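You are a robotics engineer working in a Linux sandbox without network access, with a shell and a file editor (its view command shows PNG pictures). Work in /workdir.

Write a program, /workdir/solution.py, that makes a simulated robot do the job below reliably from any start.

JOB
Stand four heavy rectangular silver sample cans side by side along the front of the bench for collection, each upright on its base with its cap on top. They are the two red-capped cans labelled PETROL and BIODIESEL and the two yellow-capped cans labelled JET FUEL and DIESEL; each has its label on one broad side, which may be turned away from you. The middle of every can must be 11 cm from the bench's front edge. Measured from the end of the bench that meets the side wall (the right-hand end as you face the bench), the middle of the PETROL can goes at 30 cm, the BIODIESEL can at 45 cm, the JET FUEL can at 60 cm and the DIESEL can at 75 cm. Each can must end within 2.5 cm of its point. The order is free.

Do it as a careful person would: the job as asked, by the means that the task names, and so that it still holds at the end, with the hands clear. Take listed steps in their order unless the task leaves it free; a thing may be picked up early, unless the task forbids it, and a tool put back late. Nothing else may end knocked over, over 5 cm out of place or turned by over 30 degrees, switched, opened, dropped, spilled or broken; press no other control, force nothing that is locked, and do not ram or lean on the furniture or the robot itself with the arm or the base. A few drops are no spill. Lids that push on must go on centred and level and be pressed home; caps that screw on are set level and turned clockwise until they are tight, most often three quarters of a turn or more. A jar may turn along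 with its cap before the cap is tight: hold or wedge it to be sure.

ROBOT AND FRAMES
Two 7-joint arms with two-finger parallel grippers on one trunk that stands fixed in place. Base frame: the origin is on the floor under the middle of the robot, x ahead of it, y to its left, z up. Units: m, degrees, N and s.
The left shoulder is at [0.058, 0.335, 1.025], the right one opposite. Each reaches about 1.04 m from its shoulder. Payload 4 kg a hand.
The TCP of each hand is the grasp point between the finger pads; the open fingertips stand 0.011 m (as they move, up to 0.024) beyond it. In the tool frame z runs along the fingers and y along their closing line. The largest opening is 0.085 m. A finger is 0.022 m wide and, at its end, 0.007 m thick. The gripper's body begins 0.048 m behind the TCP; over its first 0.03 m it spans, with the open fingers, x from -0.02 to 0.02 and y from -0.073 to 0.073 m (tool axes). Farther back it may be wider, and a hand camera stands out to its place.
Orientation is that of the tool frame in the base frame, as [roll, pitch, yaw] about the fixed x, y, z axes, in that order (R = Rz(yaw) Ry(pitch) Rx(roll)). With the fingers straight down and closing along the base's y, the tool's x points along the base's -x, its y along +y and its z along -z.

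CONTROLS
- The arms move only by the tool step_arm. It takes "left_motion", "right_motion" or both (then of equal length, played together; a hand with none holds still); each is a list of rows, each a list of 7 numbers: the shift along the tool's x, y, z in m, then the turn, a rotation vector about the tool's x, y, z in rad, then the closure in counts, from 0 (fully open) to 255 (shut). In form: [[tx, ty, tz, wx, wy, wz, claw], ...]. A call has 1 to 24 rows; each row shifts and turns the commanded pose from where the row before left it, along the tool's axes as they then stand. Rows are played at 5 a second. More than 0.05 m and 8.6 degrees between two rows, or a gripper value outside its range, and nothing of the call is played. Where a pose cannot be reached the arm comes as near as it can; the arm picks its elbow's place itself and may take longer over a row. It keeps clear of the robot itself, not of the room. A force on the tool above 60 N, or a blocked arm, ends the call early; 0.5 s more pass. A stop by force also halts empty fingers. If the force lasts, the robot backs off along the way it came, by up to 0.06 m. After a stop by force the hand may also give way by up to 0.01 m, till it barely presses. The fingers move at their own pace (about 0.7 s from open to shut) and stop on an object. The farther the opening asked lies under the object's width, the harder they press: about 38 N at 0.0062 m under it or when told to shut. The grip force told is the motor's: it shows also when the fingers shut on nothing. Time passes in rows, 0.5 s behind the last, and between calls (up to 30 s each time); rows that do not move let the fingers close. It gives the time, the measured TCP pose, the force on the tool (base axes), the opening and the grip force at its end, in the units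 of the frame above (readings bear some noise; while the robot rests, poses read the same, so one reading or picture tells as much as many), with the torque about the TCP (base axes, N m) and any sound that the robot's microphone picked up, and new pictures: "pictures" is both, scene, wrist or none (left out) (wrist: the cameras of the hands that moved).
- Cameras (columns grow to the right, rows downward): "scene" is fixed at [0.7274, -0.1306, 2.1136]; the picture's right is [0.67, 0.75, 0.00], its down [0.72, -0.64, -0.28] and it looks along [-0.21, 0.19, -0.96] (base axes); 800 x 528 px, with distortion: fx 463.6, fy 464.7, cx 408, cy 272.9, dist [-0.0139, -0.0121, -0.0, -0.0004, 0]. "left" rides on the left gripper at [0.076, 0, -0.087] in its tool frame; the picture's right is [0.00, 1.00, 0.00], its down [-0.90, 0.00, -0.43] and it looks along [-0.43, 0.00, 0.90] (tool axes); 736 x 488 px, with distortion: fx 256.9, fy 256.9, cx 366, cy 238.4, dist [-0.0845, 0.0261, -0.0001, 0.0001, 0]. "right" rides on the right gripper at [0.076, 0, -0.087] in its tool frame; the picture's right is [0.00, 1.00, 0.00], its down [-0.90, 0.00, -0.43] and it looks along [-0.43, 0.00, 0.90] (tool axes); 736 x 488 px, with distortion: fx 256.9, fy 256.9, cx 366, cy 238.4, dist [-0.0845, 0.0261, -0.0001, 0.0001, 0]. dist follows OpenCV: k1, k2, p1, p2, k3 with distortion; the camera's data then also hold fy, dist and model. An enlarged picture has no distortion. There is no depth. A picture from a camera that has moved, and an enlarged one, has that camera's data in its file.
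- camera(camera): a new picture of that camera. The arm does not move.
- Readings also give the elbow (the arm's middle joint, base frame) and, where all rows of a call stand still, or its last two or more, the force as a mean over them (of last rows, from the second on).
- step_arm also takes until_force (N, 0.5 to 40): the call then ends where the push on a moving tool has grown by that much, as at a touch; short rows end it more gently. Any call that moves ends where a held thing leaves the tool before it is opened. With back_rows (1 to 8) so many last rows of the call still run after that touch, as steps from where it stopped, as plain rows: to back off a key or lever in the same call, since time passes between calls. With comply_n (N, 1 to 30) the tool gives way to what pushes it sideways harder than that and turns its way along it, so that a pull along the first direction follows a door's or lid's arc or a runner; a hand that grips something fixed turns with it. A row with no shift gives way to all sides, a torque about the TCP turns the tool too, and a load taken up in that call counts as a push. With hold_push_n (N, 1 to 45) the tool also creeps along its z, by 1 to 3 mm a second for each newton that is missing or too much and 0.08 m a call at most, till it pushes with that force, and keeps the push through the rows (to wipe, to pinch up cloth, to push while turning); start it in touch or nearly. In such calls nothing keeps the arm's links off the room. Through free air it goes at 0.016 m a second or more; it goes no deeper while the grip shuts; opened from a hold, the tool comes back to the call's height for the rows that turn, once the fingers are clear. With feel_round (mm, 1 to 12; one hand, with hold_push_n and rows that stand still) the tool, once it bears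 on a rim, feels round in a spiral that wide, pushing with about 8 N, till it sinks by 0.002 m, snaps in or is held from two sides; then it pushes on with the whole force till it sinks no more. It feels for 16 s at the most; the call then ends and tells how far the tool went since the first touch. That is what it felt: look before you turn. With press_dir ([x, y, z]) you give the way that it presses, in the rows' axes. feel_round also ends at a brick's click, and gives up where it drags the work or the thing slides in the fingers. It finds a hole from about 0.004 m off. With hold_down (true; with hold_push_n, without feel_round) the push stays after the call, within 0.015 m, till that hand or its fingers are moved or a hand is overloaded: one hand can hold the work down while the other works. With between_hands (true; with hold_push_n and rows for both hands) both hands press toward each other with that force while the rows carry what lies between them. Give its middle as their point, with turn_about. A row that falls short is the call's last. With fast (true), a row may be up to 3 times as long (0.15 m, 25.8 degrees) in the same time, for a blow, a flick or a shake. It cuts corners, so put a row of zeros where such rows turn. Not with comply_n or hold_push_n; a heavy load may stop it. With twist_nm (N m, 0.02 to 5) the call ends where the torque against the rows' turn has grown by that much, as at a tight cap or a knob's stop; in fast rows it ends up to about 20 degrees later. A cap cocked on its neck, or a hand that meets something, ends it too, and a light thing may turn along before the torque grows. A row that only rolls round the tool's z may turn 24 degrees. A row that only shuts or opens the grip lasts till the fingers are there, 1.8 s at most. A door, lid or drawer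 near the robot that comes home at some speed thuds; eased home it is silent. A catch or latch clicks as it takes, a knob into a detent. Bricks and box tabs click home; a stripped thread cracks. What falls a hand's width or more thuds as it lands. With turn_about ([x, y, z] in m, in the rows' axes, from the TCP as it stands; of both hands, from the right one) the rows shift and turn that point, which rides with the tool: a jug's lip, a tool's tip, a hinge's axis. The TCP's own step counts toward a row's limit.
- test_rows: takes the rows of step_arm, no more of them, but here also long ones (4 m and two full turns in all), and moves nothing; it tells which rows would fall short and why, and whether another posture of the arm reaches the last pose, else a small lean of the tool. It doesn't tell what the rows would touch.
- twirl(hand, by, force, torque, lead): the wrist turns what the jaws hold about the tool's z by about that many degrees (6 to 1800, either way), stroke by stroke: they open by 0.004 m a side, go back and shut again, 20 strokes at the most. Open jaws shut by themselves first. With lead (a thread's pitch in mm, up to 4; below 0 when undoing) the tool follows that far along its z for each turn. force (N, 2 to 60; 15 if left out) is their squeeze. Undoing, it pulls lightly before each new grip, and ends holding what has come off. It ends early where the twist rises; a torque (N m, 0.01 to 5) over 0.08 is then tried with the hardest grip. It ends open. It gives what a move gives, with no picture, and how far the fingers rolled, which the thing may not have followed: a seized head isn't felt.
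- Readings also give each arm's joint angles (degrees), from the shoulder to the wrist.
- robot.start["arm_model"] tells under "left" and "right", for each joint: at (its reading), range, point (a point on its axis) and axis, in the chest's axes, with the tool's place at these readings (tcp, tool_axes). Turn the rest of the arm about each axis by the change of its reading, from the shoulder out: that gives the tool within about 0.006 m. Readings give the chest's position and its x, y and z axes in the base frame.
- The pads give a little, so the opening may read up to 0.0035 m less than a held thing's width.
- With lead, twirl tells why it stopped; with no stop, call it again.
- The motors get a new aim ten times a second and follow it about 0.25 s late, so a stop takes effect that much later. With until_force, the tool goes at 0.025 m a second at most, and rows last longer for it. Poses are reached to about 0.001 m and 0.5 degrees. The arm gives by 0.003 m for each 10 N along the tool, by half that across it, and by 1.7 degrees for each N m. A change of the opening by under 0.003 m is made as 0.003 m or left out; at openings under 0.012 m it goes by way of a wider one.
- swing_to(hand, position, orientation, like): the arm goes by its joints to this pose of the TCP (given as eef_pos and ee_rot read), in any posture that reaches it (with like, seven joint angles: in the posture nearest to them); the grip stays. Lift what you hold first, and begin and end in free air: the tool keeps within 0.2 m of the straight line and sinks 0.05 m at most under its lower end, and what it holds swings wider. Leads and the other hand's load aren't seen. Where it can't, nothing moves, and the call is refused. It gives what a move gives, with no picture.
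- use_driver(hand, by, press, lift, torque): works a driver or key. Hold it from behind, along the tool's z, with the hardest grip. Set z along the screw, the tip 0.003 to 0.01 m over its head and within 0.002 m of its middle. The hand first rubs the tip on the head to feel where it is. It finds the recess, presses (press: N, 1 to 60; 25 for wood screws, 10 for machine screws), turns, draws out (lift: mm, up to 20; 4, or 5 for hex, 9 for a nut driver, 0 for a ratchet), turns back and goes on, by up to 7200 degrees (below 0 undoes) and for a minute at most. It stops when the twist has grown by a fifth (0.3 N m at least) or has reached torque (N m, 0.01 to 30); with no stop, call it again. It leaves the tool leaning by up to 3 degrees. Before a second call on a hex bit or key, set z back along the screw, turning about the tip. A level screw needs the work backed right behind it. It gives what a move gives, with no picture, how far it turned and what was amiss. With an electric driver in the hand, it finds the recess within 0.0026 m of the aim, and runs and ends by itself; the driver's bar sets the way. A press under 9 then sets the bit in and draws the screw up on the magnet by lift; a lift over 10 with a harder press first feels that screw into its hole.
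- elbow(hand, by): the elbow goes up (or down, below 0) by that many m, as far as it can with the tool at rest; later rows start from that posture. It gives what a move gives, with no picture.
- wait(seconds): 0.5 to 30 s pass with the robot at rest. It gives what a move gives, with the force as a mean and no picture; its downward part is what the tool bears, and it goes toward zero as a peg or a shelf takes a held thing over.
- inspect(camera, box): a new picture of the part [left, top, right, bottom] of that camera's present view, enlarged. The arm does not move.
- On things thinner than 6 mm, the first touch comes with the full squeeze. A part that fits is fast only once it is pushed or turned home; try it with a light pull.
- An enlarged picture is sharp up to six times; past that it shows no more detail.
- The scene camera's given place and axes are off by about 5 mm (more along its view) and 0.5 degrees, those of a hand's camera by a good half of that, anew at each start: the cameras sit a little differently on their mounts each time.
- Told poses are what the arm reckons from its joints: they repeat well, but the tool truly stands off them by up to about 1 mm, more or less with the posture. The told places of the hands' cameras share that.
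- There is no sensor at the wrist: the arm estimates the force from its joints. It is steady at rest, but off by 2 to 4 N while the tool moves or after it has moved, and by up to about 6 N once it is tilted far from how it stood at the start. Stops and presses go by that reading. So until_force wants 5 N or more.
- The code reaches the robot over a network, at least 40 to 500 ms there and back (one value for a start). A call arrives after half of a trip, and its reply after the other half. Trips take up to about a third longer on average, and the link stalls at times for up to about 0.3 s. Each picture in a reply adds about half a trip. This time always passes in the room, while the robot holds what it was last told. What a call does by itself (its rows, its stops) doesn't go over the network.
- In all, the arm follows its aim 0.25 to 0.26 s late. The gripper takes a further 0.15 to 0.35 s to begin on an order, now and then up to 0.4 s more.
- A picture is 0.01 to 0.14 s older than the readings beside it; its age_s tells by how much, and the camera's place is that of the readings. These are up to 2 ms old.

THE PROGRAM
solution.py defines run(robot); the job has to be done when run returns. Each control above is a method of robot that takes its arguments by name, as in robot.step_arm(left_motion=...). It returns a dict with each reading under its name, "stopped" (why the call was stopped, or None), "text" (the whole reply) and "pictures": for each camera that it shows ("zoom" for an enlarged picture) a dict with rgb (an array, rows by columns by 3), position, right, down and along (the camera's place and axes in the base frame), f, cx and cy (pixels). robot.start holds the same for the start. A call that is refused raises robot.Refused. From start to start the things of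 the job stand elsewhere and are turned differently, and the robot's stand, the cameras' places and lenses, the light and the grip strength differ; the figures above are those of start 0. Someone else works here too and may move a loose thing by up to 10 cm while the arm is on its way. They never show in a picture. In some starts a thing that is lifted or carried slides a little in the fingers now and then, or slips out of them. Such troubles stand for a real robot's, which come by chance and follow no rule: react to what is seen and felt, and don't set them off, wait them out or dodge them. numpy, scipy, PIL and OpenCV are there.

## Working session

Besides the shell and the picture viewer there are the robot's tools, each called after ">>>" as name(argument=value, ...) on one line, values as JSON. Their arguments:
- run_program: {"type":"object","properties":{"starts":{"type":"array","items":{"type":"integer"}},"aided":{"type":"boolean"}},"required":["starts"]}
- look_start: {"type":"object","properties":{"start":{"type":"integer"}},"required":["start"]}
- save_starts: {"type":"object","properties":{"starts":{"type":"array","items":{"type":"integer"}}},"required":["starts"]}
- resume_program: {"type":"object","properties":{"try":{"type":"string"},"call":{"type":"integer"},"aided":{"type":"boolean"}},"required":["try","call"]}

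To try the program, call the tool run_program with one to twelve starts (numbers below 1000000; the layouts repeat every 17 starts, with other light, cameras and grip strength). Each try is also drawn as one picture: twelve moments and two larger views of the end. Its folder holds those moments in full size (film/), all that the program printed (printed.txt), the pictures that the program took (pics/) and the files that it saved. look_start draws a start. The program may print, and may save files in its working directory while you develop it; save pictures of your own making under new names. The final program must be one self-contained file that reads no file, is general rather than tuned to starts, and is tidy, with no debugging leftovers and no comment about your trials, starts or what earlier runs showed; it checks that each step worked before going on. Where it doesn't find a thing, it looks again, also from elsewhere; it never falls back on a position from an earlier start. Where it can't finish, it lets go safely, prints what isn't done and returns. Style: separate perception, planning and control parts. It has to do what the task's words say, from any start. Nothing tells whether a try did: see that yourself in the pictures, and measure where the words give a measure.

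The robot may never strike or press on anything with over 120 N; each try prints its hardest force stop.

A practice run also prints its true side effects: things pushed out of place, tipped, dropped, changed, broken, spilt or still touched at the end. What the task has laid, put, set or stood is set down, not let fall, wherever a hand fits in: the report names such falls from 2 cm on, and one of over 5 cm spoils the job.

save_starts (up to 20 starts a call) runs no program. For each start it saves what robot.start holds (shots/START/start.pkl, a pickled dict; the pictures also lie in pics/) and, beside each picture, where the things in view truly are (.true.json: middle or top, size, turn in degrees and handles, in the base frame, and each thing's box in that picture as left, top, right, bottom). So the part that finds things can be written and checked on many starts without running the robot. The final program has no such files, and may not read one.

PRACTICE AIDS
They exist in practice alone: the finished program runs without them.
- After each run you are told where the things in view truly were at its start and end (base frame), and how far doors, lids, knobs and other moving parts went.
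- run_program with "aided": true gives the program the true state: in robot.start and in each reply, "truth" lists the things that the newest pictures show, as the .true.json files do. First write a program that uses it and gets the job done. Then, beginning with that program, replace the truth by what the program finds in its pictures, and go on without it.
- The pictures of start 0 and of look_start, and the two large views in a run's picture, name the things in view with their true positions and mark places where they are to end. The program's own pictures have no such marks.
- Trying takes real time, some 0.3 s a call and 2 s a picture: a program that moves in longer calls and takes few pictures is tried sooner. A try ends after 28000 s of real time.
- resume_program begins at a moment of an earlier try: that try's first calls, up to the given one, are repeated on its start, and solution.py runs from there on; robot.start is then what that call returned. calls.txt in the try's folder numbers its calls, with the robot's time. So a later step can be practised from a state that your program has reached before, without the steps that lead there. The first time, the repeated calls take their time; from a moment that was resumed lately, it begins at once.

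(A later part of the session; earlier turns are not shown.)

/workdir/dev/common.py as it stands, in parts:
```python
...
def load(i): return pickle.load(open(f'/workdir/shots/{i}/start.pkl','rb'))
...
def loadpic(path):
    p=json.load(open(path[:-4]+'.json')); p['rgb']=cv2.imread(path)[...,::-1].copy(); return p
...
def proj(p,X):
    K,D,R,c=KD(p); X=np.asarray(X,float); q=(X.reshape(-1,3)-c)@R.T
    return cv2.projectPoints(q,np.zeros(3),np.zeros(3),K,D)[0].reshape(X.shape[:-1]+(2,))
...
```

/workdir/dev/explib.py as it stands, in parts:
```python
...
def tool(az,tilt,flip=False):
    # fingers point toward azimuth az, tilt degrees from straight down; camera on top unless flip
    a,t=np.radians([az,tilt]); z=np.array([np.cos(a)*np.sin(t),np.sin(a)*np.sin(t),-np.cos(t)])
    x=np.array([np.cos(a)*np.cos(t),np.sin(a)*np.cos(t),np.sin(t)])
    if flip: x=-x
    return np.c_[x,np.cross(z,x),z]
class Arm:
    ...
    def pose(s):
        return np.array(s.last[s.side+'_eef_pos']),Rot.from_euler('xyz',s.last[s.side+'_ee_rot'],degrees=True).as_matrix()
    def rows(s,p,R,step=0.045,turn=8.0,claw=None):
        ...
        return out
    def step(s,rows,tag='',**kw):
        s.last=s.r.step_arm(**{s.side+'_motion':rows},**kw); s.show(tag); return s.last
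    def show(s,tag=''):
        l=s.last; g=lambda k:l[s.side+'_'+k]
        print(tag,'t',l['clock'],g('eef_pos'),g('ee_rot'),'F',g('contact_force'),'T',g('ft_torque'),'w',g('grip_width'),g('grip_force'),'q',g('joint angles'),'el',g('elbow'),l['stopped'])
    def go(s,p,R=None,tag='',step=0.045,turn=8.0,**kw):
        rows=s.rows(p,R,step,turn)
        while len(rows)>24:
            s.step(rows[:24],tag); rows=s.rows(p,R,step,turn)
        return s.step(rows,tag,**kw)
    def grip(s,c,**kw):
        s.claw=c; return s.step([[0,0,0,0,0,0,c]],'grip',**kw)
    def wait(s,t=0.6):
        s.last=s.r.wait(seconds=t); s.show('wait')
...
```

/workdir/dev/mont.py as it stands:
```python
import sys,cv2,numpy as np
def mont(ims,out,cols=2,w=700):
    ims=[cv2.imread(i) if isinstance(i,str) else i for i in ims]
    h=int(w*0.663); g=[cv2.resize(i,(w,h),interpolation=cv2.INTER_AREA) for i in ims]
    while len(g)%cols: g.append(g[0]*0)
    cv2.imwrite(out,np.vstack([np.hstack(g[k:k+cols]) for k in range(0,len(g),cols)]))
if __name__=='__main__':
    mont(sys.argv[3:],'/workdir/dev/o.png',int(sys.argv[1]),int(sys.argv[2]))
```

View /workdir/dev/o.png

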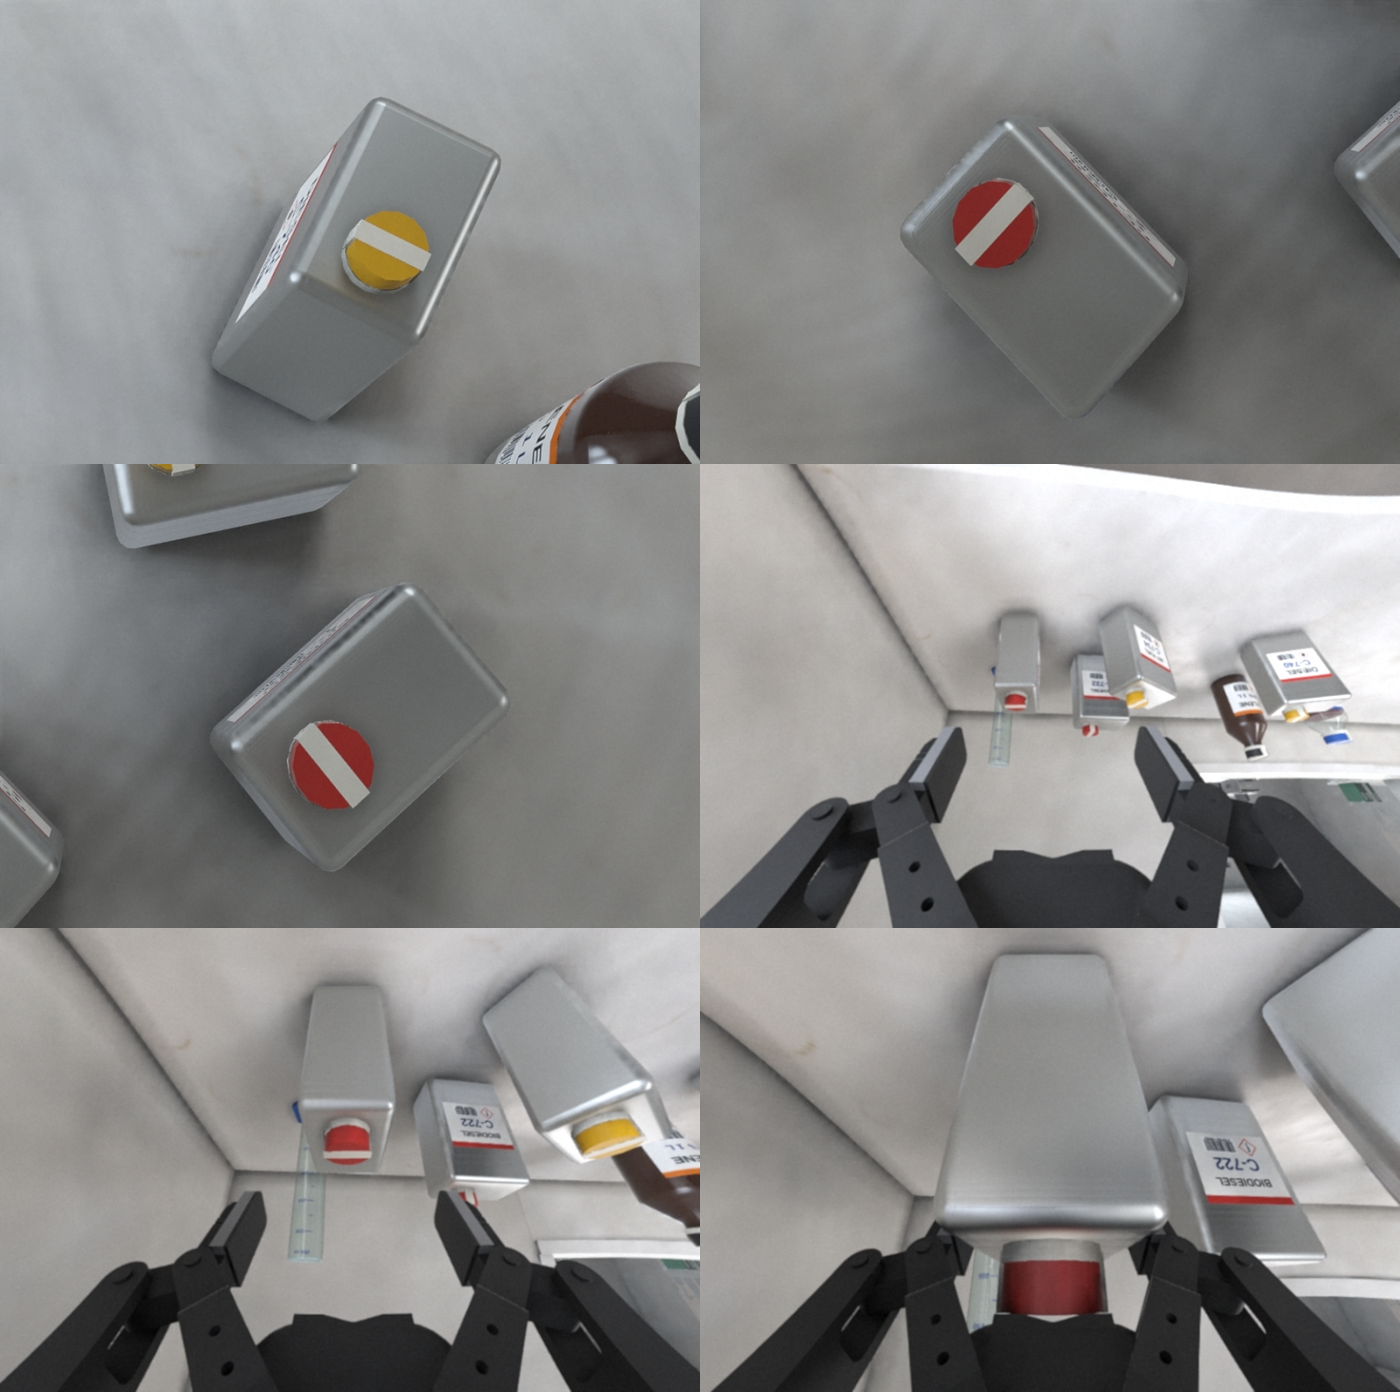

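```bash
cd /workdir/dev; cat > t2.py <<'EOF'
from common import *
P='../runs/003_start0/pics/'
def plane(p,o,u,v,ur,vr,res):
    a=np.arange(*ur,res); b=np.arange(vr[1],vr[0],-res)
    X=np.array(o)+a[None,:,None]*np.array(u)+b[:,None,None]*np.array(v)
    uv=proj(p,X).astype(np.float32); return cv2.remap(p['rgb'],uv[...,0],uv[...,1],cv2.INTER_CUBIC)
def grid(im,ur,vr,res):
    im=im.copy()
    for a in np.arange(np.ceil(ur[0]*100),ur[1]*100):
        c=int(round((a/100-ur[0])/res)); im[::8,c]=(0,255,0); cv2.putText(im,str(int(a)),(c,12),0,0.4,(255,255,0))
    for a in np.arange(np.ceil(vr[0]*100)+1,vr[1]*100):
        c=int(round((vr[1]-a/100)/res)); im[c,::8]=(0,255,0); cv2.putText(im,str(int(a)),(0,c),0,0.4,(255,255,0))
    return im
def ax(y): y=np.radians(y); return np.array([np.cos(y),np.sin(y),0]),np.array([-np.sin(y),np.cos(y),0])
res=0.0003; ur=(-0.07,0.07)
out=[]
u,v=ax(-92)
for z in (1.185,1.165):
  out.append(grid(plane(loadpic(P+'004_zoom.png'),[0.819,-0.056,z],u,v,ur,(-0.105,0.105),res),ur,(-0.105,0.105),res))
out.append(grid(plane(loadpic(P+'011_right.png'),np.array([0.819,-0.056,1])-0.035*v,u,[0,0,1],ur,(-0.01,0.2),res),ur,(-0.01,0.2),res))
u,v=ax(-175)
out.append(grid(plane(loadpic(P+'007_right.png'),np.array([0.724,-0.231,1])+0.028*u,v,[0,0,1],ur,(-0.01,0.2),res),ur,(-0.01,0.2),res))
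h=min(o.shape[0] for o in out)
cv2.imwrite('o.png',np.hstack([o[:h] for o in out])[...,::-1])
EOF
python3 t2.py
```

```text
(no output)
```

View /workdir/dev/o.png

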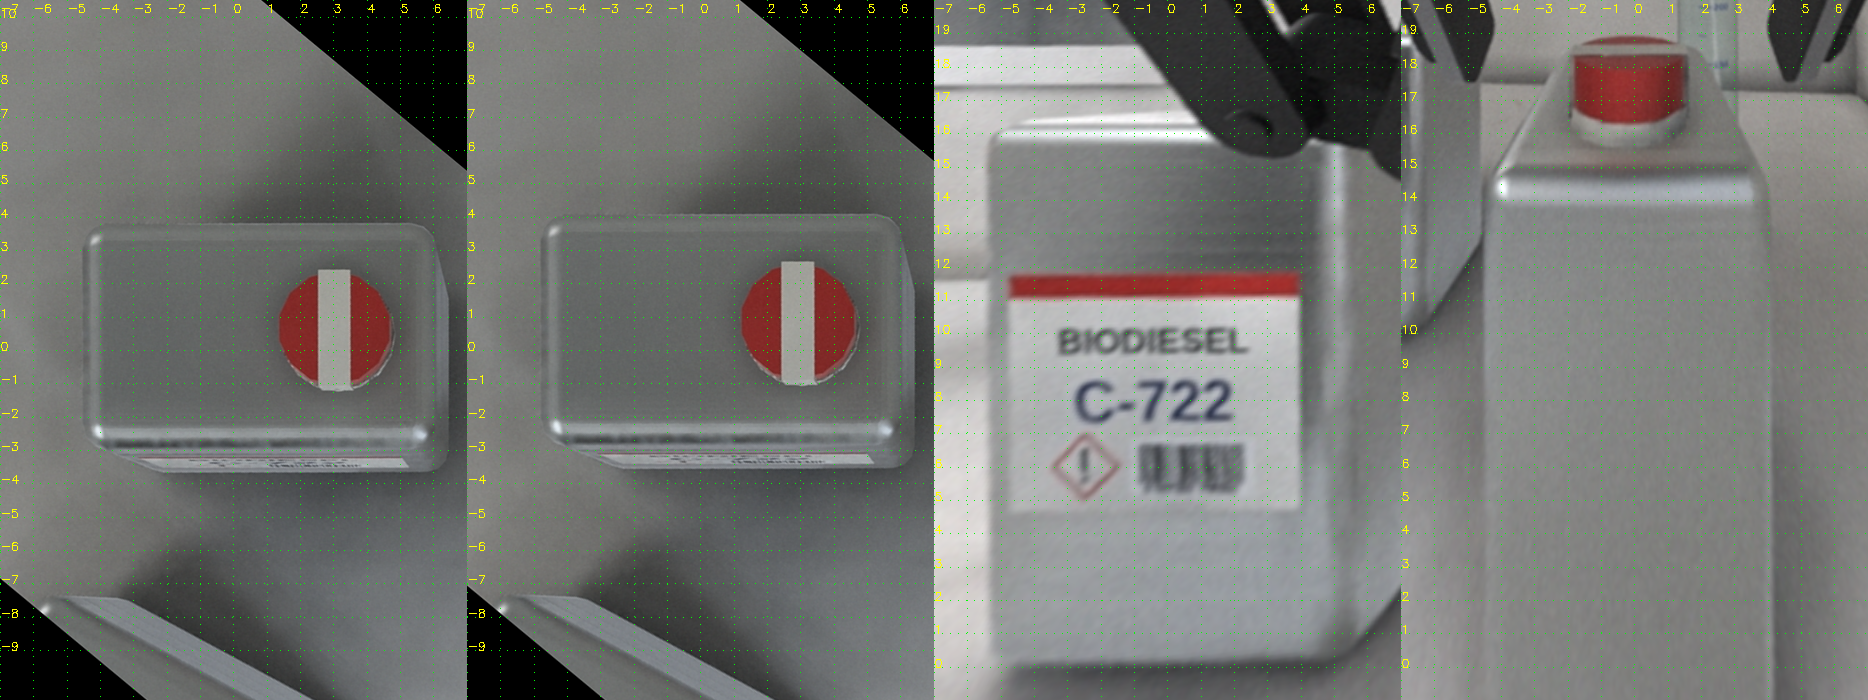

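```bash
cd /workdir; cat > dev/e2.py <<'EOF'
def tr(A):
    print('   ',[(t['centre'],t['yaw'],t['tilt']) for t in A.last.get('truth',[]) if t['name']=='sample can'])
def run(robot):
    A=Arm(robot,'right')
    p,R=A.pose()
    A.go([0.42,-0.15,1.36],tool(90,0,True)); A.go([0.45,-0.15,1.36],tool(18,0))
    def capgrip(cap,az,tilt,dest,daz):
        R=tool(az,tilt); z=R[:,2]; t=np.radians(tilt)
        over=0.010
        c=np.array([*cap,1.1655+over*np.cos(t)+0.011*np.sin(t)])-(0.022-over)*z
        A.claw=60
        A.go(c-0.06*z+[0,0,0.07],R,pictures='both')
        A.go(c-0.04*z,R,pictures='both'); A.wait()
        A.go(c,R,step=0.015,until_force=8,pictures='both'); tr(A)
        A.grip(255,pictures='both'); tr(A)
        A.wait()
        A.go(c+[0,0,0.018],R,step=0.005,pictures='both'); tr(A)
        A.wait(3); A.last=robot.step_arm(right_motion=[[0]*6+[255]],pictures='both'); tr(A)
        Z=Rot.from_euler('z',daz,degrees=True).as_matrix(); c0=np.array([*cap,0]); c2=Z@(c-c0)+[*dest,0]
        A.go(c2+[0,0,0.018],Z@R,step=0.02,turn=5,pictures='both'); tr(A)
        A.wait()
        A.go(c2+[0,0,-0.005],Z@R,step=0.005,until_force=8,pictures='both'); tr(A)
        A.grip(60,pictures='both'); tr(A)
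        A.go(A.pose()[0]-0.05*Z@z+[0,0,0.05],Z@R,pictures='both'); tr(A)
    u=lambda y:np.array([np.cos(np.radians(y)),np.sin(np.radians(y))])
    capgrip(np.array([0.724,-0.231])+0.025*u(-175),5,35,[0.535,-0.2],0)
    A.go([0.55,-0.15,1.36],tool(18,40))
    capgrip(np.array([0.819,-0.056])+0.025*u(-92),15,55,[0.72,-0.2],-20)
EOF
cat dev/explib.py dev/e2.py > solution.py
```

```text
(no output)
```

>>> run_program(starts=[0], aided=true)

```text
start 0: the program did not end by itself; ended at 17542 s after 18293 calls; force stops 0; side effects: none; picture: runs/004_start0/film.png
truly, at the start (base frame, m): sample can middle [0.706, 0.334, 1.092], turned -70.0 degrees; sample can middle [0.724, -0.231, 1.092], turned -175.0 degrees; sample can middle [0.686, -0.017, 1.092], turned -120.0 degrees; sample can middle [0.819, -0.056, 1.092], turned -92.0 degrees
truly, at the end (base frame, m): sample can middle [0.706, 0.334, 1.092], turned -70.0 degrees; sample can middle [0.724, -0.231, 1.092], turned -175.0 degrees; sample can middle [0.686, -0.017, 1.092], turned -120.0 degrees; sample can middle [0.819, -0.056, 1.092], turned -92.0 degrees; measuring cylinder middle [0.877, -0.272, 1.12], turned -82.0 degrees
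9.6] F [5.3, 3.6, 2.0] T [-0.25, 0.81, -0.22] w 0.0 30.4 q [-11.3, 54.1, -121.3, 122.9, 87.2, 117.2, 175.4] el [0.3879, -0.4109, 1.2759] None
 t 17531.0 [0.4456, -0.1603, 1.0858] [-133.1, -14.2, -79.6] F [5.3, 3.6, 1.9] T [-0.24, 0.81, -0.22] w 0.0 29.8 q [-11.3, 54.1, -121.3, 122.9, 87.2, 117.2, 175.4] el [0.3879, -0.4109, 1.2759] None
 t 17531.9 [0.4456, -0.1603, 1.0858] [-133.1, -14.2, -79.6] F [5.3, 3.6, 1.9] T [-0.24, 0.81, -0.21] w 0.0 30.4 q [-11.3, 54.1, -121.3, 122.9, 87.2, 117.2, 175.4] el [0.3879, -0.4109, 1.2759] None
 t 17532.8 [0.4456, -0.1603, 1.0858] [-133.1, -14.2, -79.6] F [5.3, 3.6, 1.9] T [-0.25, 0.8, -0.22] w 0.0 30.2 q [-11.3, 54.1, -121.3, 122.9, 87.2, 117.2, 175.4] el [0.3879, -0.4109, 1.2759] None
 t 17533.8 [0.4456, -0.1603, 1.0858] [-133.1, -14.2, -79.6] F [5.3, 3.6, 1.9] T [-0.24, 0.81, -0.23] w 0.0 31.2 q [-11.3, 54.1, -121.3, 122.9, 87.2, 117.2, 175.4] el [0.3879, -0.4109, 1.2759] None
 t 17534.7 [0.4456, -0.1603, 1.0858] [-133.1, -14.2, -79.6] F [5.3, 3.6, 1.9] T [-0.24, 0.8, -0.22] w 0.0 31.0 q [-11.3, 54.1, -121.3, 122.9, 87.2, 117.2, 175.4] el [0.3879, -0.4109, 1.2759] None
 t 17535.6 [0.4456, -0.1603, 1.0858] [-133.1, -14.2, -79.6] F [5.3, 3.6, 1.9] T [-0.24, 0.81, -0.22] w 0.0 30.6 q [-11.3, 54.1, -121.3, 122.9, 87.2, 117.2, 175.4] el [0.3879, -0.4109, 1.2759] None
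 t 17536.6 [0.4456, -0.1603, 1.0858] [-133.1, -14.2, -79.6] F [5.3, 3.6, 1.9] T [-0.24, 0.81, -0.21] w 0.0 30.5 q [-11.3, 54.1, -121.3, 122.9, 87.2, 117.2, 175.4] el [0.3879, -0.4109, 1.2759] None
 t 17537.5 [0.4456, -0.1603, 1.0858] [-133.1, -14.2, -79.6] F [5.3, 3.6, 1.9] T [-0.24, 0.8, -0.22] w 0.0 30.9 q [-11.3, 54.1, -121.3, 122.9, 87.2, 117.2, 175.4] el [0.3879, -0.4109, 1.2759] None
 t 17538.5 [0.4456, -0.1603, 1.0858] [-133.1, -14.2, -79.6] F [5.2, 3.6, 1.9] T [-0.24, 0.8, -0.22] w 0.0 30.4 q [-11.3, 54.1, -121.3, 122.9, 87.2, 117.2, 175.4] el [0.3879, -0.4109, 1.2759] None
 t 17539.5 [0.4456, -0.1603, 1.0858] [-133.1, -14.2, -79.6] F [5.2, 3.6, 1.9] T [-0.24, 0.8, -0.22] w 0.0 30.3 q [-11.3, 54.1, -121.3, 122.9, 87.2, 117.2, 175.4] el [0.3879, -0.4109, 1.2759] None
 t 17540.5 [0.4456, -0.1603, 1.0858] [-133.1, -14.2, -79.6] F [5.2, 3.6, 1.9] T [-0.24, 0.79, -0.22] w 0.0 30.5 q [-11.3, 54.1, -121.3, 122.9, 87.2, 117.2, 175.4] el [0.3879, -0.4109, 1.2759] None
 t 17541.4 [0.4456, -0.1603, 1.0858] [-133.1, -14.2, -79.6] F [5.2, 3.6, 1.9] T [-0.24, 0.8, -0.22] w 0.0 30.6 q [-11.3, 54.1, -121.3, 122.9, 87.2, 117.2, 175.4] el [0.3879, -0.4109, 1.2759] None
```

```bash
cd /workdir/runs/004_start0; head -n 22 printed.txt | cut -c1-330; du -sh .; df -h /workdir | tail -1
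```

```text
 t 2.7 [0.3772, -0.148, 1.2694] [-179.9, 0.1, -144.7] F [0.9, -0.6, 0.4] T [0.23, -0.02, -0.04] w 0.0851 0.1 q [2.4, 15.6, -44.8, 50.4, 12.5, 117.7, 175.0] el [0.1689, -0.3329, 1.4309] None
 t 3.7 [0.3772, -0.1481, 1.2693] [-180.0, 0.5, -143.7] F [1.1, 1.1, -0.1] T [-0.25, 0.05, -0.16] w 0.0851 0.0 q [0.2, 15.8, -48.4, 50.9, 13.4, 117.3, 175.2] el [0.17, -0.337, 1.4311] None
 t 5.2 [0.3777, -0.1486, 1.2694] [-180.0, 0.5, -143.2] F [1.3, 0.0, 0.4] T [-0.02, 0.01, -0.13] w 0.0651 0.0 q [0.1, 15.9, -48.4, 50.8, 13.4, 117.3, 175.8] el [0.171, -0.337, 1.431] None
 t 6.4 [0.3786, -0.1493, 1.2687] [180.0, 0.5, -142.7] F [0.6, 0.0, 0.9] T [0.0, -0.11, 0.03] w 0.0651 0.0 q [-1.4, 16.5, -51.4, 50.9, 14.6, 117.4, 175.5] el [0.1741, -0.341, 1.4299] None
wait t 8.0 [0.3787, -0.1493, 1.2686] [180.0, 0.5, -142.7] F [0.6, 0.0, 0.9] T [0.0, -0.12, 0.03] w 0.0651 0.0 q [-1.4, 16.5, -51.3, 50.9, 14.6, 117.4, 175.5] el [0.1741, -0.341, 1.4299] None
 t 8.9 [0.3805, -0.1498, 1.2675] [-179.5, 0.6, -142.2] F [-0.5, 0.0, -0.1] T [-0.04, -0.09, 0.04] w 0.0651 0.2 q [-2.4, 17.0, -53.8, 51.0, 16.1, 117.3, 175.3] el [0.1781, -0.3431, 1.4291] None
    [([0.706, 0.334, 1.092], -70.0, 0), ([0.724, -0.231, 1.092], -175.0, 0), ([0.686, -0.017, 1.092], -120.0, 0), ([0.819, -0.056, 1.092], -92.0, 0)]
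grip t 10.9 [0.3805, -0.1498, 1.2675] [-179.5, 0.6, -142.2] F [-0.4, 0.0, 0.0] T [-0.04, -0.07, 0.04] w 0.0 30.5 q [-2.3, 17.0, -53.7, 51.0, 16.1, 117.3, 175.3] el [0.1781, -0.3431, 1.4291] None
    [([0.706, 0.334, 1.092], -70.0, 0), ([0.724, -0.231, 1.092], -175.0, 0), ([0.686, -0.017, 1.092], -120.0, 0), ([0.819, -0.056, 1.092], -92.0, 0)]
wait t 12.6 [0.3806, -0.1498, 1.2675] [-179.5, 0.6, -142.2] F [-0.4, 0.0, 0.0] T [-0.04, -0.08, 0.04] w 0.0 29.9 q [-2.3, 17.0, -53.7, 51.0, 16.1, 117.3, 175.3] el [0.1781, -0.3431, 1.4291] None
 t 13.5 [0.3813, -0.1506, 1.2676] [-179.5, 0.6, -141.7] F [0.3, 1.1, -0.4] T [-0.16, -0.1, 0.0] w 0.0 30.3 q [-2.4, 17.1, -53.8, 50.9, 16.1, 117.4, 175.9] el [0.1781, -0.3431, 1.4291] None
 t 14.5 [0.3824, -0.1505, 1.2666] [-179.1, 0.6, -140.9] F [2.4, -0.9, -0.2] T [0.13, 0.26, -0.11] w 0.0 30.3 q [-3.9, 17.9, -57.7, 51.1, 18.2, 117.5, 175.4] el [0.1831, -0.3469, 1.427] None
 t 15.5 [0.3835, -0.1512, 1.2659] [-179.2, 0.6, -140.4] F [0.9, 0.3, -0.1] T [-0.1, 0.11, 0.05] w 0.0 30.8 q [-4.1, 18.0, -57.7, 51.1, 18.1, 117.4, 175.9] el [0.184, -0.3472, 1.4269] None
 t 16.4 [0.3846, -0.1514, 1.2649] [-178.8, 0.6, -139.9] F [-0.3, -0.7, 0.0] T [-0.01, -0.17, 0.12] w 0.0 30.2 q [-4.9, 18.6, -60.3, 51.4, 19.7, 117.4, 175.5] el [0.1881, -0.3499, 1.4251] None
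 t 17.4 [0.3862, -0.1513, 1.2652] [-178.8, 0.6, -139.4] F [-0.1, 0.0, 0.7] T [-0.08, -0.11, -0.05] w 0.0 30.8 q [-4.8, 18.8, -60.4, 51.1, 19.9, 117.5, 176.0] el [0.1892, -0.3491, 1.425] None
 t 18.3 [0.3869, -0.152, 1.2639] [-178.3, 0.7, -138.9] F [1.2, 1.4, -0.2] T [-0.26, -0.02, 0.03] w 0.0 30.5 q [-6.0, 19.4, -63.5, 51.6, 21.7, 117.5, 175.4] el [0.1928, -0.353, 1.424] None
 t 19.3 [0.3868, -0.1518, 1.2641] [-178.3, 0.7, -138.9] F [1.2, 1.3, -0.1] T [-0.25, -0.02, 0.04] w 0.0 30.9 q [-5.9, 19.4, -63.5, 51.5, 21.7, 117.5, 175.4] el [0.1928, -0.353, 1.424] None
 t 20.2 [0.3882, -0.1518, 1.2628] [-178.3, 0.7, -138.4] F [1.3, 1.0, 0.5] T [-0.14, 0.05, 0.02] w 0.0 30.4 q [-5.9, 19.6, -63.6, 51.6, 21.9, 117.4, 175.9] el [0.1938, -0.353, 1.4231] None
 t 21.4 [0.3924, -0.1529, 1.2606] [-177.7, 0.9, -136.5] F [0.9, 0.0, 1.7] T [0.05, 0.0, 0.04] w 0.0 30.7 q [-8.1, 21.6, -70.4, 52.0, 25.9, 117.7, 175.3] el [0.2059, -0.3609, 1.4179] None
 t 22.6 [0.3958, -0.1541, 1.2577] [-176.7, 1.2, -134.5] F [0.7, 1.7, 0.7] T [-0.31, 0.06, 0.02] w 0.0 30.1 q [-9.8, 22.9, -75.7, 53.2, 29.3, 117.5, 175.2] el [0.2141, -0.3672, 1.4151] None
 t 23.5 [0.3976, -0.1545, 1.2557] [-176.7, 1.1, -133.4] F [0.0, 0.9, 0.9] T [-0.26, -0.18, 0.0] w 0.0 30.1 q [-10.3, 23.7, -77.5, 53.4, 30.3, 117.6, 175.6] el [0.2189, -0.3689, 1.4128] None
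 t 24.5 [0.3996, -0.1546, 1.2539] [-176.1, 1.3, -132.3] F [0.2, -0.3, 1.0] T [-0.05, -0.15, 0.02] w 0.0 30.6 q [-10.9, 24.4, -80.1, 54.1, 32.2, 117.5, 175.5] el [0.2231, -0.3721, 1.41] None
13M	.
/dev/vda        252G  1.5G   80G   2% /
```

```bash
cd /workdir; python3 - <<'EOF'
s=open('dev/explib.py').read()
s=s.replace("""    def step(s,rows,tag='',**kw):
""","""    calls=0
    def step(s,rows,tag='',**kw):
        Arm.calls+=1
        if Arm.calls>150: raise RuntimeError('call budget')
""")
s=s.replace("""        while len(rows)>24:
            s.step(rows[:24],tag); rows=s.rows(p,R,step,turn)
        return s.step(rows,tag,**kw)
""","""        for _ in range(3):
            if len(rows)>24:
                s.step(rows[:24],tag); rows=s.rows(p,R,step,turn)
        s.step(rows,tag,**kw)
        if np.linalg.norm(s.pose()[0]-p)>0.04: raise RuntimeError('missed '+s.last['text'][-400:])
        return s.last
""")
open('dev/explib.py','w').write(s)
s=open('dev/e2.py').read()
s=s.replace("A.go([0.42,-0.15,1.36],tool(90,0,True)); A.go([0.45,-0.15,1.36],tool(18,0))","A.go([0.45,-0.15,1.27],tool(-80,0,True)); A.go([0.5,-0.18,1.3],tool(18,15))")
s=s.replace("A.go([0.55,-0.15,1.36],tool(18,40))","A.go([0.6,-0.15,1.33],tool(18,45))")
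open('dev/e2.py','w').write(s)
EOF
cat > dev/kin.py <<'EOF'
from common import *
class Kin:
    def __init__(s,start,side):
        m=start['arm_model'][side]; C=np.array(start['chest axes']).T; c=np.array(start['chest position'])
        s.at=np.radians(m['at']); s.lim=np.radians(m['range']); s.pt=np.array(m['point'])@C.T+c
        s.ax=np.array(m['axis'])@C.T; s.ax/=np.linalg.norm(s.ax,axis=1)[:,None]
        s.tcp=C@m['tcp']+c; s.R=C@np.array(m['tool_axes']).T
    def fk(s,q):
        R=np.eye(3); t=np.zeros(3); P=[];A=[]
        Rs=Rot.from_rotvec(s.ax*(q-s.at)[:,None]).as_matrix()
        for i in range(7):
            P.append(R@s.pt[i]+t); A.append(R@s.ax[i]); t=t+R@(s.pt[i]-Rs[i]@s.pt[i]); R=R@Rs[i]
        return R@s.tcp+t,R@s.R,np.array(P),np.array(A)
    def ik(s,q,p,R,n=30):
        for _ in range(n):
            p0,R0,P,A=s.fk(q); e=np.r_[p-p0,0.3*Rot.from_matrix(R@R0.T).as_rotvec()]
            if np.linalg.norm(e)<1e-4: break
            J=np.vstack([np.cross(A,p0-P).T,0.3*A.T]); d=J.T@np.linalg.solve(J@J.T+1e-4*np.eye(6),e)
            q=np.clip(q+d*min(1,0.3/abs(d).max()),s.lim[:,0],s.lim[:,1])
        return q,np.linalg.norm(e)
if __name__=='__main__':
    import explib
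    k=Kin(load(0),'right'); print(k.fk(np.radians([10.9,24.5,2.2,66.1,2.0,54.3,175.0])))
    q=k.at.copy()
    for p,R in [([0.45,-0.15,1.27],explib.tool(-80,0,True)),([0.5,-0.18,1.3],explib.tool(18,15)),([0.66,-0.235,1.30],explib.tool(5,35)),([0.6,-0.15,1.33],explib.tool(18,45)),([0.76,-0.09,1.29],explib.tool(15,55)),([0.81,-0.08,1.187],explib.tool(15,55))]:
        q,e=k.ik(q,np.array(p),R,100); print(np.degrees(q).round(1),e)
EOF
cd dev; python3 kin.py; cd ..; cat dev/explib.py dev/e2.py > solution.py
```

```text
(array([ 0.72  , -0.2321,  1.1514]), array([[-0.8139, -0.0842,  0.5749],
       [-0.0691,  0.9965,  0.0481],
       [-0.5769, -0.0006, -0.8168]]), array([[ 0.0599, -0.3299,  0.8963],
       [ 0.061 , -0.3352,  1.0247],
       [ 0.1478, -0.325 ,  1.2161],
       [ 0.2325, -0.3021,  1.4075],
       [ 0.4374, -0.2637,  1.4053],
       [ 0.5421, -0.2472,  1.4042],
       [ 0.6383, -0.239 ,  1.2674]]), array([[ 0.    ,  0.    ,  1.    ],
       [-0.189 ,  0.982 ,  0.    ],
       [-0.4072, -0.0784, -0.91  ],
       [-0.1546,  0.9879, -0.0159],
       [-0.988 , -0.1544,  0.01  ],
       [-0.1547,  0.9867, -0.0508],
       [-0.5749, -0.0481,  0.8168]]))
[ 27.3  22.8   6.5  34.8  -3.  117.   77.1] 0.04139086079340668
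[ 29.4  16.7  20.1  40.8  -7.9 108.3   3.6] 2.420990367301279e-06
[22.7 20.6 24.  45.  -9.7 80.8  0.8] 8.889204337200757e-06
[34.6  7.3 20.1 63.2 -4.6 65.   2.6] 3.0894659098120498e-06
[31.8 25.5 21.2 54.  -9.8 46.9  0.8] 3.1357578796096966e-05
[ 29.4  32.4  18.7  61.4 -12.8  32.7   3.5] 3.7034167656729183e-06
```

```bash
cd /workdir; sed -i 's/A.go(\[0.45,-0.15,1.27\],tool(-80,0,True));/A.step([[0,0,0,0,0,np.radians(147\/7),0]]*7);/' dev/e2.py; cat dev/explib.py dev/e2.py > solution.py; grep -n "147" solution.py
```

```text
59:    A.step([[0,0,0,0,0,np.radians(147/7),0]]*7); A.go([0.5,-0.18,1.3],tool(18,15))
```

>>> run_program(starts=[0], aided=true)

```text
start 0: the program crashed; ended at 26 s after 12 calls; force stops 0; side effects: none; picture: runs/005_start0/film.png
truly, at the start (base frame, m): sample can middle [0.706, 0.334, 1.092], turned -70.0 degrees; sample can middle [0.724, -0.231, 1.092], turned -175.0 degrees; sample can middle [0.686, -0.017, 1.092], turned -120.0 degrees; sample can middle [0.819, -0.056, 1.092], turned -92.0 degrees
truly, at the end (base frame, m): sample can middle [0.706, 0.334, 1.092], turned -70.0 degrees; sample can middle [0.668, -0.229, 1.092], turned -175.0 degrees; sample can middle [0.686, -0.017, 1.092], turned -120.0 degrees; sample can middle [0.819, -0.056, 1.092], turned -92.0 degrees; measuring cylinder middle [0.877, -0.272, 1.12], turned -82.0 degrees
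.231, 1.093], -175.0, 0), ([0.686, -0.017, 1.092], -120.0, 0), ([0.819, -0.056, 1.092], -92.0, 0)]
wait t 15.9 [0.692, -0.2336, 1.1902] [-180.0, -35.1, 4.8] F [2.7, -0.1, 3.1] T [-0.29, 0.36, 0.1] w 0.0341 37.8 q [24.1, 21.0, 23.0, 65.4, -9.2, 59.9, 1.9] el [0.2019, -0.273, 1.417] None
 t 17.6 [0.6929, -0.2333, 1.2067] [-180.0, -34.7, 4.8] F [1.0, -0.4, -8.2] T [0.02, 0.3, 0.07] w 0.0341 37.5 q [23.5, 21.7, 22.9, 61.2, -9.3, 63.9, 1.7] el [0.2067, -0.273, 1.4151] None
    [([0.706, 0.334, 1.092], -70.0, 0), ([0.71, -0.232, 1.105], -175.0, 10), ([0.686, -0.017, 1.092], -120.0, 0), ([0.819, -0.056, 1.092], -92.0, 0)]
wait t 21.6 [0.6929, -0.2338, 1.2066] [-180.0, -34.7, 4.8] F [1.5, -1.0, -9.5] T [0.02, 0.4, 0.22] w 0.0341 37.5 q [23.4, 21.7, 22.9, 61.2, -9.4, 63.9, 1.8] el [0.2067, -0.273, 1.4151] None
    [([0.706, 0.334, 1.092], -70.0, 0), ([0.71, -0.232, 1.105], -174.0, 10), ([0.686, -0.017, 1.092], -120.0, 0), ([0.819, -0.056, 1.092], -92.0, 0)]
 t 25.2 [0.6093, -0.2164, 1.2091] [-179.8, -35.1, 5.1] F [3.1, -0.5, 0.4] T [0.14, 0.23, 0.34] w 0.0 30.8 q [32.0, 9.7, 22.3, 76.7, -0.5, 59.4, -5.9] el [0.125, -0.2962, 1.439] stopped in row 5 (right hand): the held thing left the tool; the commanded pose is now the measured one
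Traceback (most recent call last):
  File "solution.py", line 79, in run
    capgrip(np.array([0.724,-0.231])+0.025*u(-175),5,35,[0.535,-0.2],0)
    ~~~~~~~^^^^^^^^^^^^^^^^^^^^^^^^^^^^^^^^^^^^^^^^^^^^^^^^^^^^^^^^^^^^
  File "solution.py", line 73, in capgrip
    A.go(c2+[0,0,0.018],Z@R,step=0.02,turn=5,pictures='both'); tr(A)
    ~~~~^^^^^^^^^^^^^^^^^^^^^^^^^^^^^^^^^^^^^^^^^^^^^^^^^^^^^
  File "solution.py", line 44, in go
    if np.linalg.norm(s.pose()[0]-p)>0.04: raise RuntimeError('missed '+s.last['text'][-400:])
                                           ^^^^^^^^^^^^^^^^^^^^^^^^^^^^^^^^^^^^^^^^^^^^^^^^^^^
RuntimeError: missed ght_grip_force: 30.8
right_joint angles: [32.0, 9.7, 22.3, 76.7, -0.5, 59.4, -5.9]
right_elbow: [0.125, -0.2962, 1.439]
right joints allow a turn about the tool's z of: [210.0, -190.0]
chest position: [0.0001, 0.0001, 1.0247]
chest axes: [[1.0, 0.0, -0.0001], [0.0, 1.0, 0.0], [0.0001, 0.0, 1.0]]
stopped in row 5 (right hand): the held thing left the tool; the commanded pose is now the measured one
```

```bash
cd /workdir/runs/005_start0; head -n 14 printed.txt | cut -c1-260; ls pics | tr '\n' ' '; cd ../../dev;P=../runs/005_start0/pics; python3 mont.py 2 640 $P/003_right.png $P/004_right.png $P/006_right.png $P/007_right.png $P/009_right.png $P/012_right.png
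```

```text
 t 3.3 [0.3462, -0.1471, 1.2037] [180.0, 0.1, 33.0] F [-0.1, 0.1, 1.1] T [-0.13, -0.09, -0.04] w 0.0851 0.0 q [36.6, 4.4, 4.8, 72.9, -0.4, 102.7, 1.1] el [0.0899, -0.3149, 1.4439] None
 t 5.2 [0.5001, -0.1799, 1.3] [180.0, -15.0, 18.0] F [1.4, 1.0, 1.5] T [-0.19, 0.26, -0.06] w 0.0851 0.1 q [29.0, 16.7, 19.3, 40.8, -7.6, 108.3, 3.5] el [0.17, -0.2751, 1.4268] None
 t 7.0 [0.6578, -0.2368, 1.3102] [-180.0, -35.0, 5.3] F [2.2, 0.2, 0.5] T [-0.02, 0.23, 0.14] w 0.0651 0.0 q [20.9, 21.0, 22.0, 42.1, -9.3, 83.1, 0.9] el [0.205, -0.2811, 1.4169] None
 t 8.6 [0.6694, -0.2353, 1.2218] [-180.0, -35.0, 4.9] F [1.7, -0.8, 1.2] T [0.01, 0.23, 0.25] w 0.0651 0.1 q [23.8, 18.1, 21.2, 63.5, -6.7, 64.5, 0.3] el [0.1839, -0.2821, 1.4239] None
wait t 10.2 [0.6694, -0.2355, 1.2221] [-180.0, -35.0, 4.8] F [1.5, -0.8, 1.5] T [-0.02, 0.24, 0.24] w 0.0651 0.1 q [23.7, 18.1, 21.2, 63.4, -6.7, 64.6, 0.3] el [0.1839, -0.2821, 1.4239] None
 t 12.5 [0.6923, -0.2336, 1.1893] [180.0, -34.9, 4.9] F [2.9, -1.3, 1.7] T [0.09, 0.48, 0.42] w 0.0651 0.1 q [24.0, 21.2, 22.9, 65.2, -9.2, 60.2, 1.9] el [0.204, -0.2719, 1.4161] None
    [([0.706, 0.334, 1.092], -70.0, 0), ([0.724, -0.231, 1.092], -175.0, 0), ([0.686, -0.017, 1.092], -120.0, 0), ([0.819, -0.056, 1.092], -92.0, 0)]
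grip t 14.3 [0.6921, -0.2336, 1.1904] [-180.0, -35.1, 4.8] F [3.0, -1.0, 4.3] T [-0.15, 0.51, 0.38] w 0.0341 38.0 q [24.0, 21.1, 23.0, 65.3, -9.2, 60.1, 1.9] el [0.2029, -0.2731, 1.4171] None
    [([0.706, 0.334, 1.092], -70.0, 0), ([0.724, -0.231, 1.093], -175.0, 0), ([0.686, -0.017, 1.092], -120.0, 0), ([0.819, -0.056, 1.092], -92.0, 0)]
wait t 15.9 [0.692, -0.2336, 1.1902] [-180.0, -35.1, 4.8] F [2.7, -0.1, 3.1] T [-0.29, 0.36, 0.1] w 0.0341 37.8 q [24.1, 21.0, 23.0, 65.4, -9.2, 59.9, 1.9] el [0.2019, -0.273, 1.417] None
 t 17.6 [0.6929, -0.2333, 1.2067] [-180.0, -34.7, 4.8] F [1.0, -0.4, -8.2] T [0.02, 0.3, 0.07] w 0.0341 37.5 q [23.5, 21.7, 22.9, 61.2, -9.3, 63.9, 1.7] el [0.2067, -0.273, 1.4151] None
    [([0.706, 0.334, 1.092], -70.0, 0), ([0.71, -0.232, 1.105], -175.0, 10), ([0.686, -0.017, 1.092], -120.0, 0), ([0.819, -0.056, 1.092], -92.0, 0)]
wait t 21.6 [0.6929, -0.2338, 1.2066] [-180.0, -34.7, 4.8] F [1.5, -1.0, -9.5] T [0.02, 0.4, 0.22] w 0.0341 37.5 q [23.4, 21.7, 22.9, 61.2, -9.4, 63.9, 1.8] el [0.2067, -0.273, 1.4151] None
    [([0.706, 0.334, 1.092], -70.0, 0), ([0.71, -0.232, 1.105], -174.0, 10), ([0.686, -0.017, 1.092], -120.0, 0), ([0.819, -0.056, 1.092], -92.0, 0)]
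000_left.json 000_left.png 000_right.json 000_right.png 000_scene.json 000_scene.png 004_right.json 004_right.png 004_scene.json 004_scene.png 005_right.json 005_right.png 005_scene.json 005_scene.png 007_right.json 007_right.png 007_scene.json 007_scene.png 008_right.json 008_right.png 008_scene.json 008_scene.png 010_right.json 010_right.png 010_scene.json 010_scene.png 012_right.json 012_right.png 012_scene.json 012_scene.png 013_right.json 013_right.png 013_scene.json 013_scene.png [ WARN:0@0.015] global loadsave.cpp:275 findDecoder imread_('../runs/005_start0/pics/003_right.png'): can't open/read file: check file path/integrity
[ WARN:0@0.035] global loadsave.cpp:275 findDecoder imread_('../runs/005_start0/pics/006_right.png'): can't open/read file: check file path/integrity
[ WARN:0@0.054] global loadsave.cpp:275 findDecoder imread_('../runs/005_start0/pics/009_right.png'): can't open/read file: check file path/integrity
Traceback (most recent call last):
  File "/workdir/dev/mont.py", line 8, in <module>
    mont(sys.argv[3:],'/workdir/dev/o.png',int(sys.argv[1]),int(sys.argv[2]))
    ~~~~^^^^^^^^^^^^^^^^^^^^^^^^^^^^^^^^^^^^^^^^^^^^^^^^^^^^^^^^^^^^^^^^^^^^^
  File "/workdir/dev/mont.py", line 4, in mont
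    h=int(w*0.663); g=[cv2.resize(i,(w,h),interpolation=cv2.INTER_AREA) for i in ims]
                       ~~~~~~~~~~^^^^^^^^^^^^^^^^^^^^^^^^^^^^^^^^^^^^^^
cv2.error: OpenCV(4.12.0) /io/opencv/modules/imgproc/src/resize.cpp:4208: error: (-215:Assertion failed) !ssize.empty() in function 'resize'
```

View /workdir/dev/o.png

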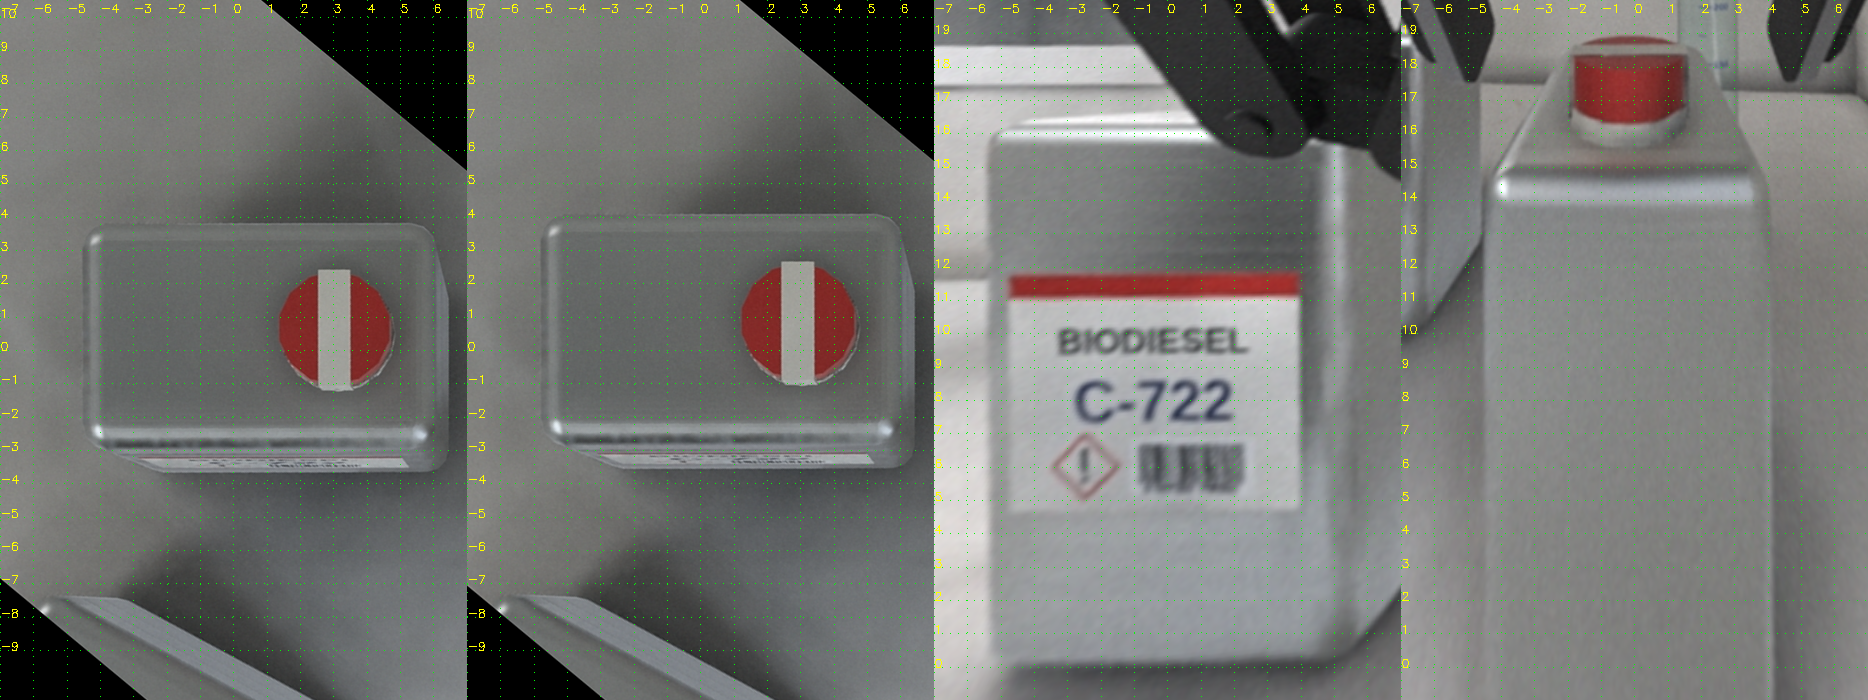

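```bash
cd /workdir/dev;P=../runs/005_start0/pics; python3 mont.py 2 600 $P/004_right.png $P/005_right.png $P/008_right.png $P/010_right.png $P/012_right.png $P/013_right.png
```

```text
(no output)
```

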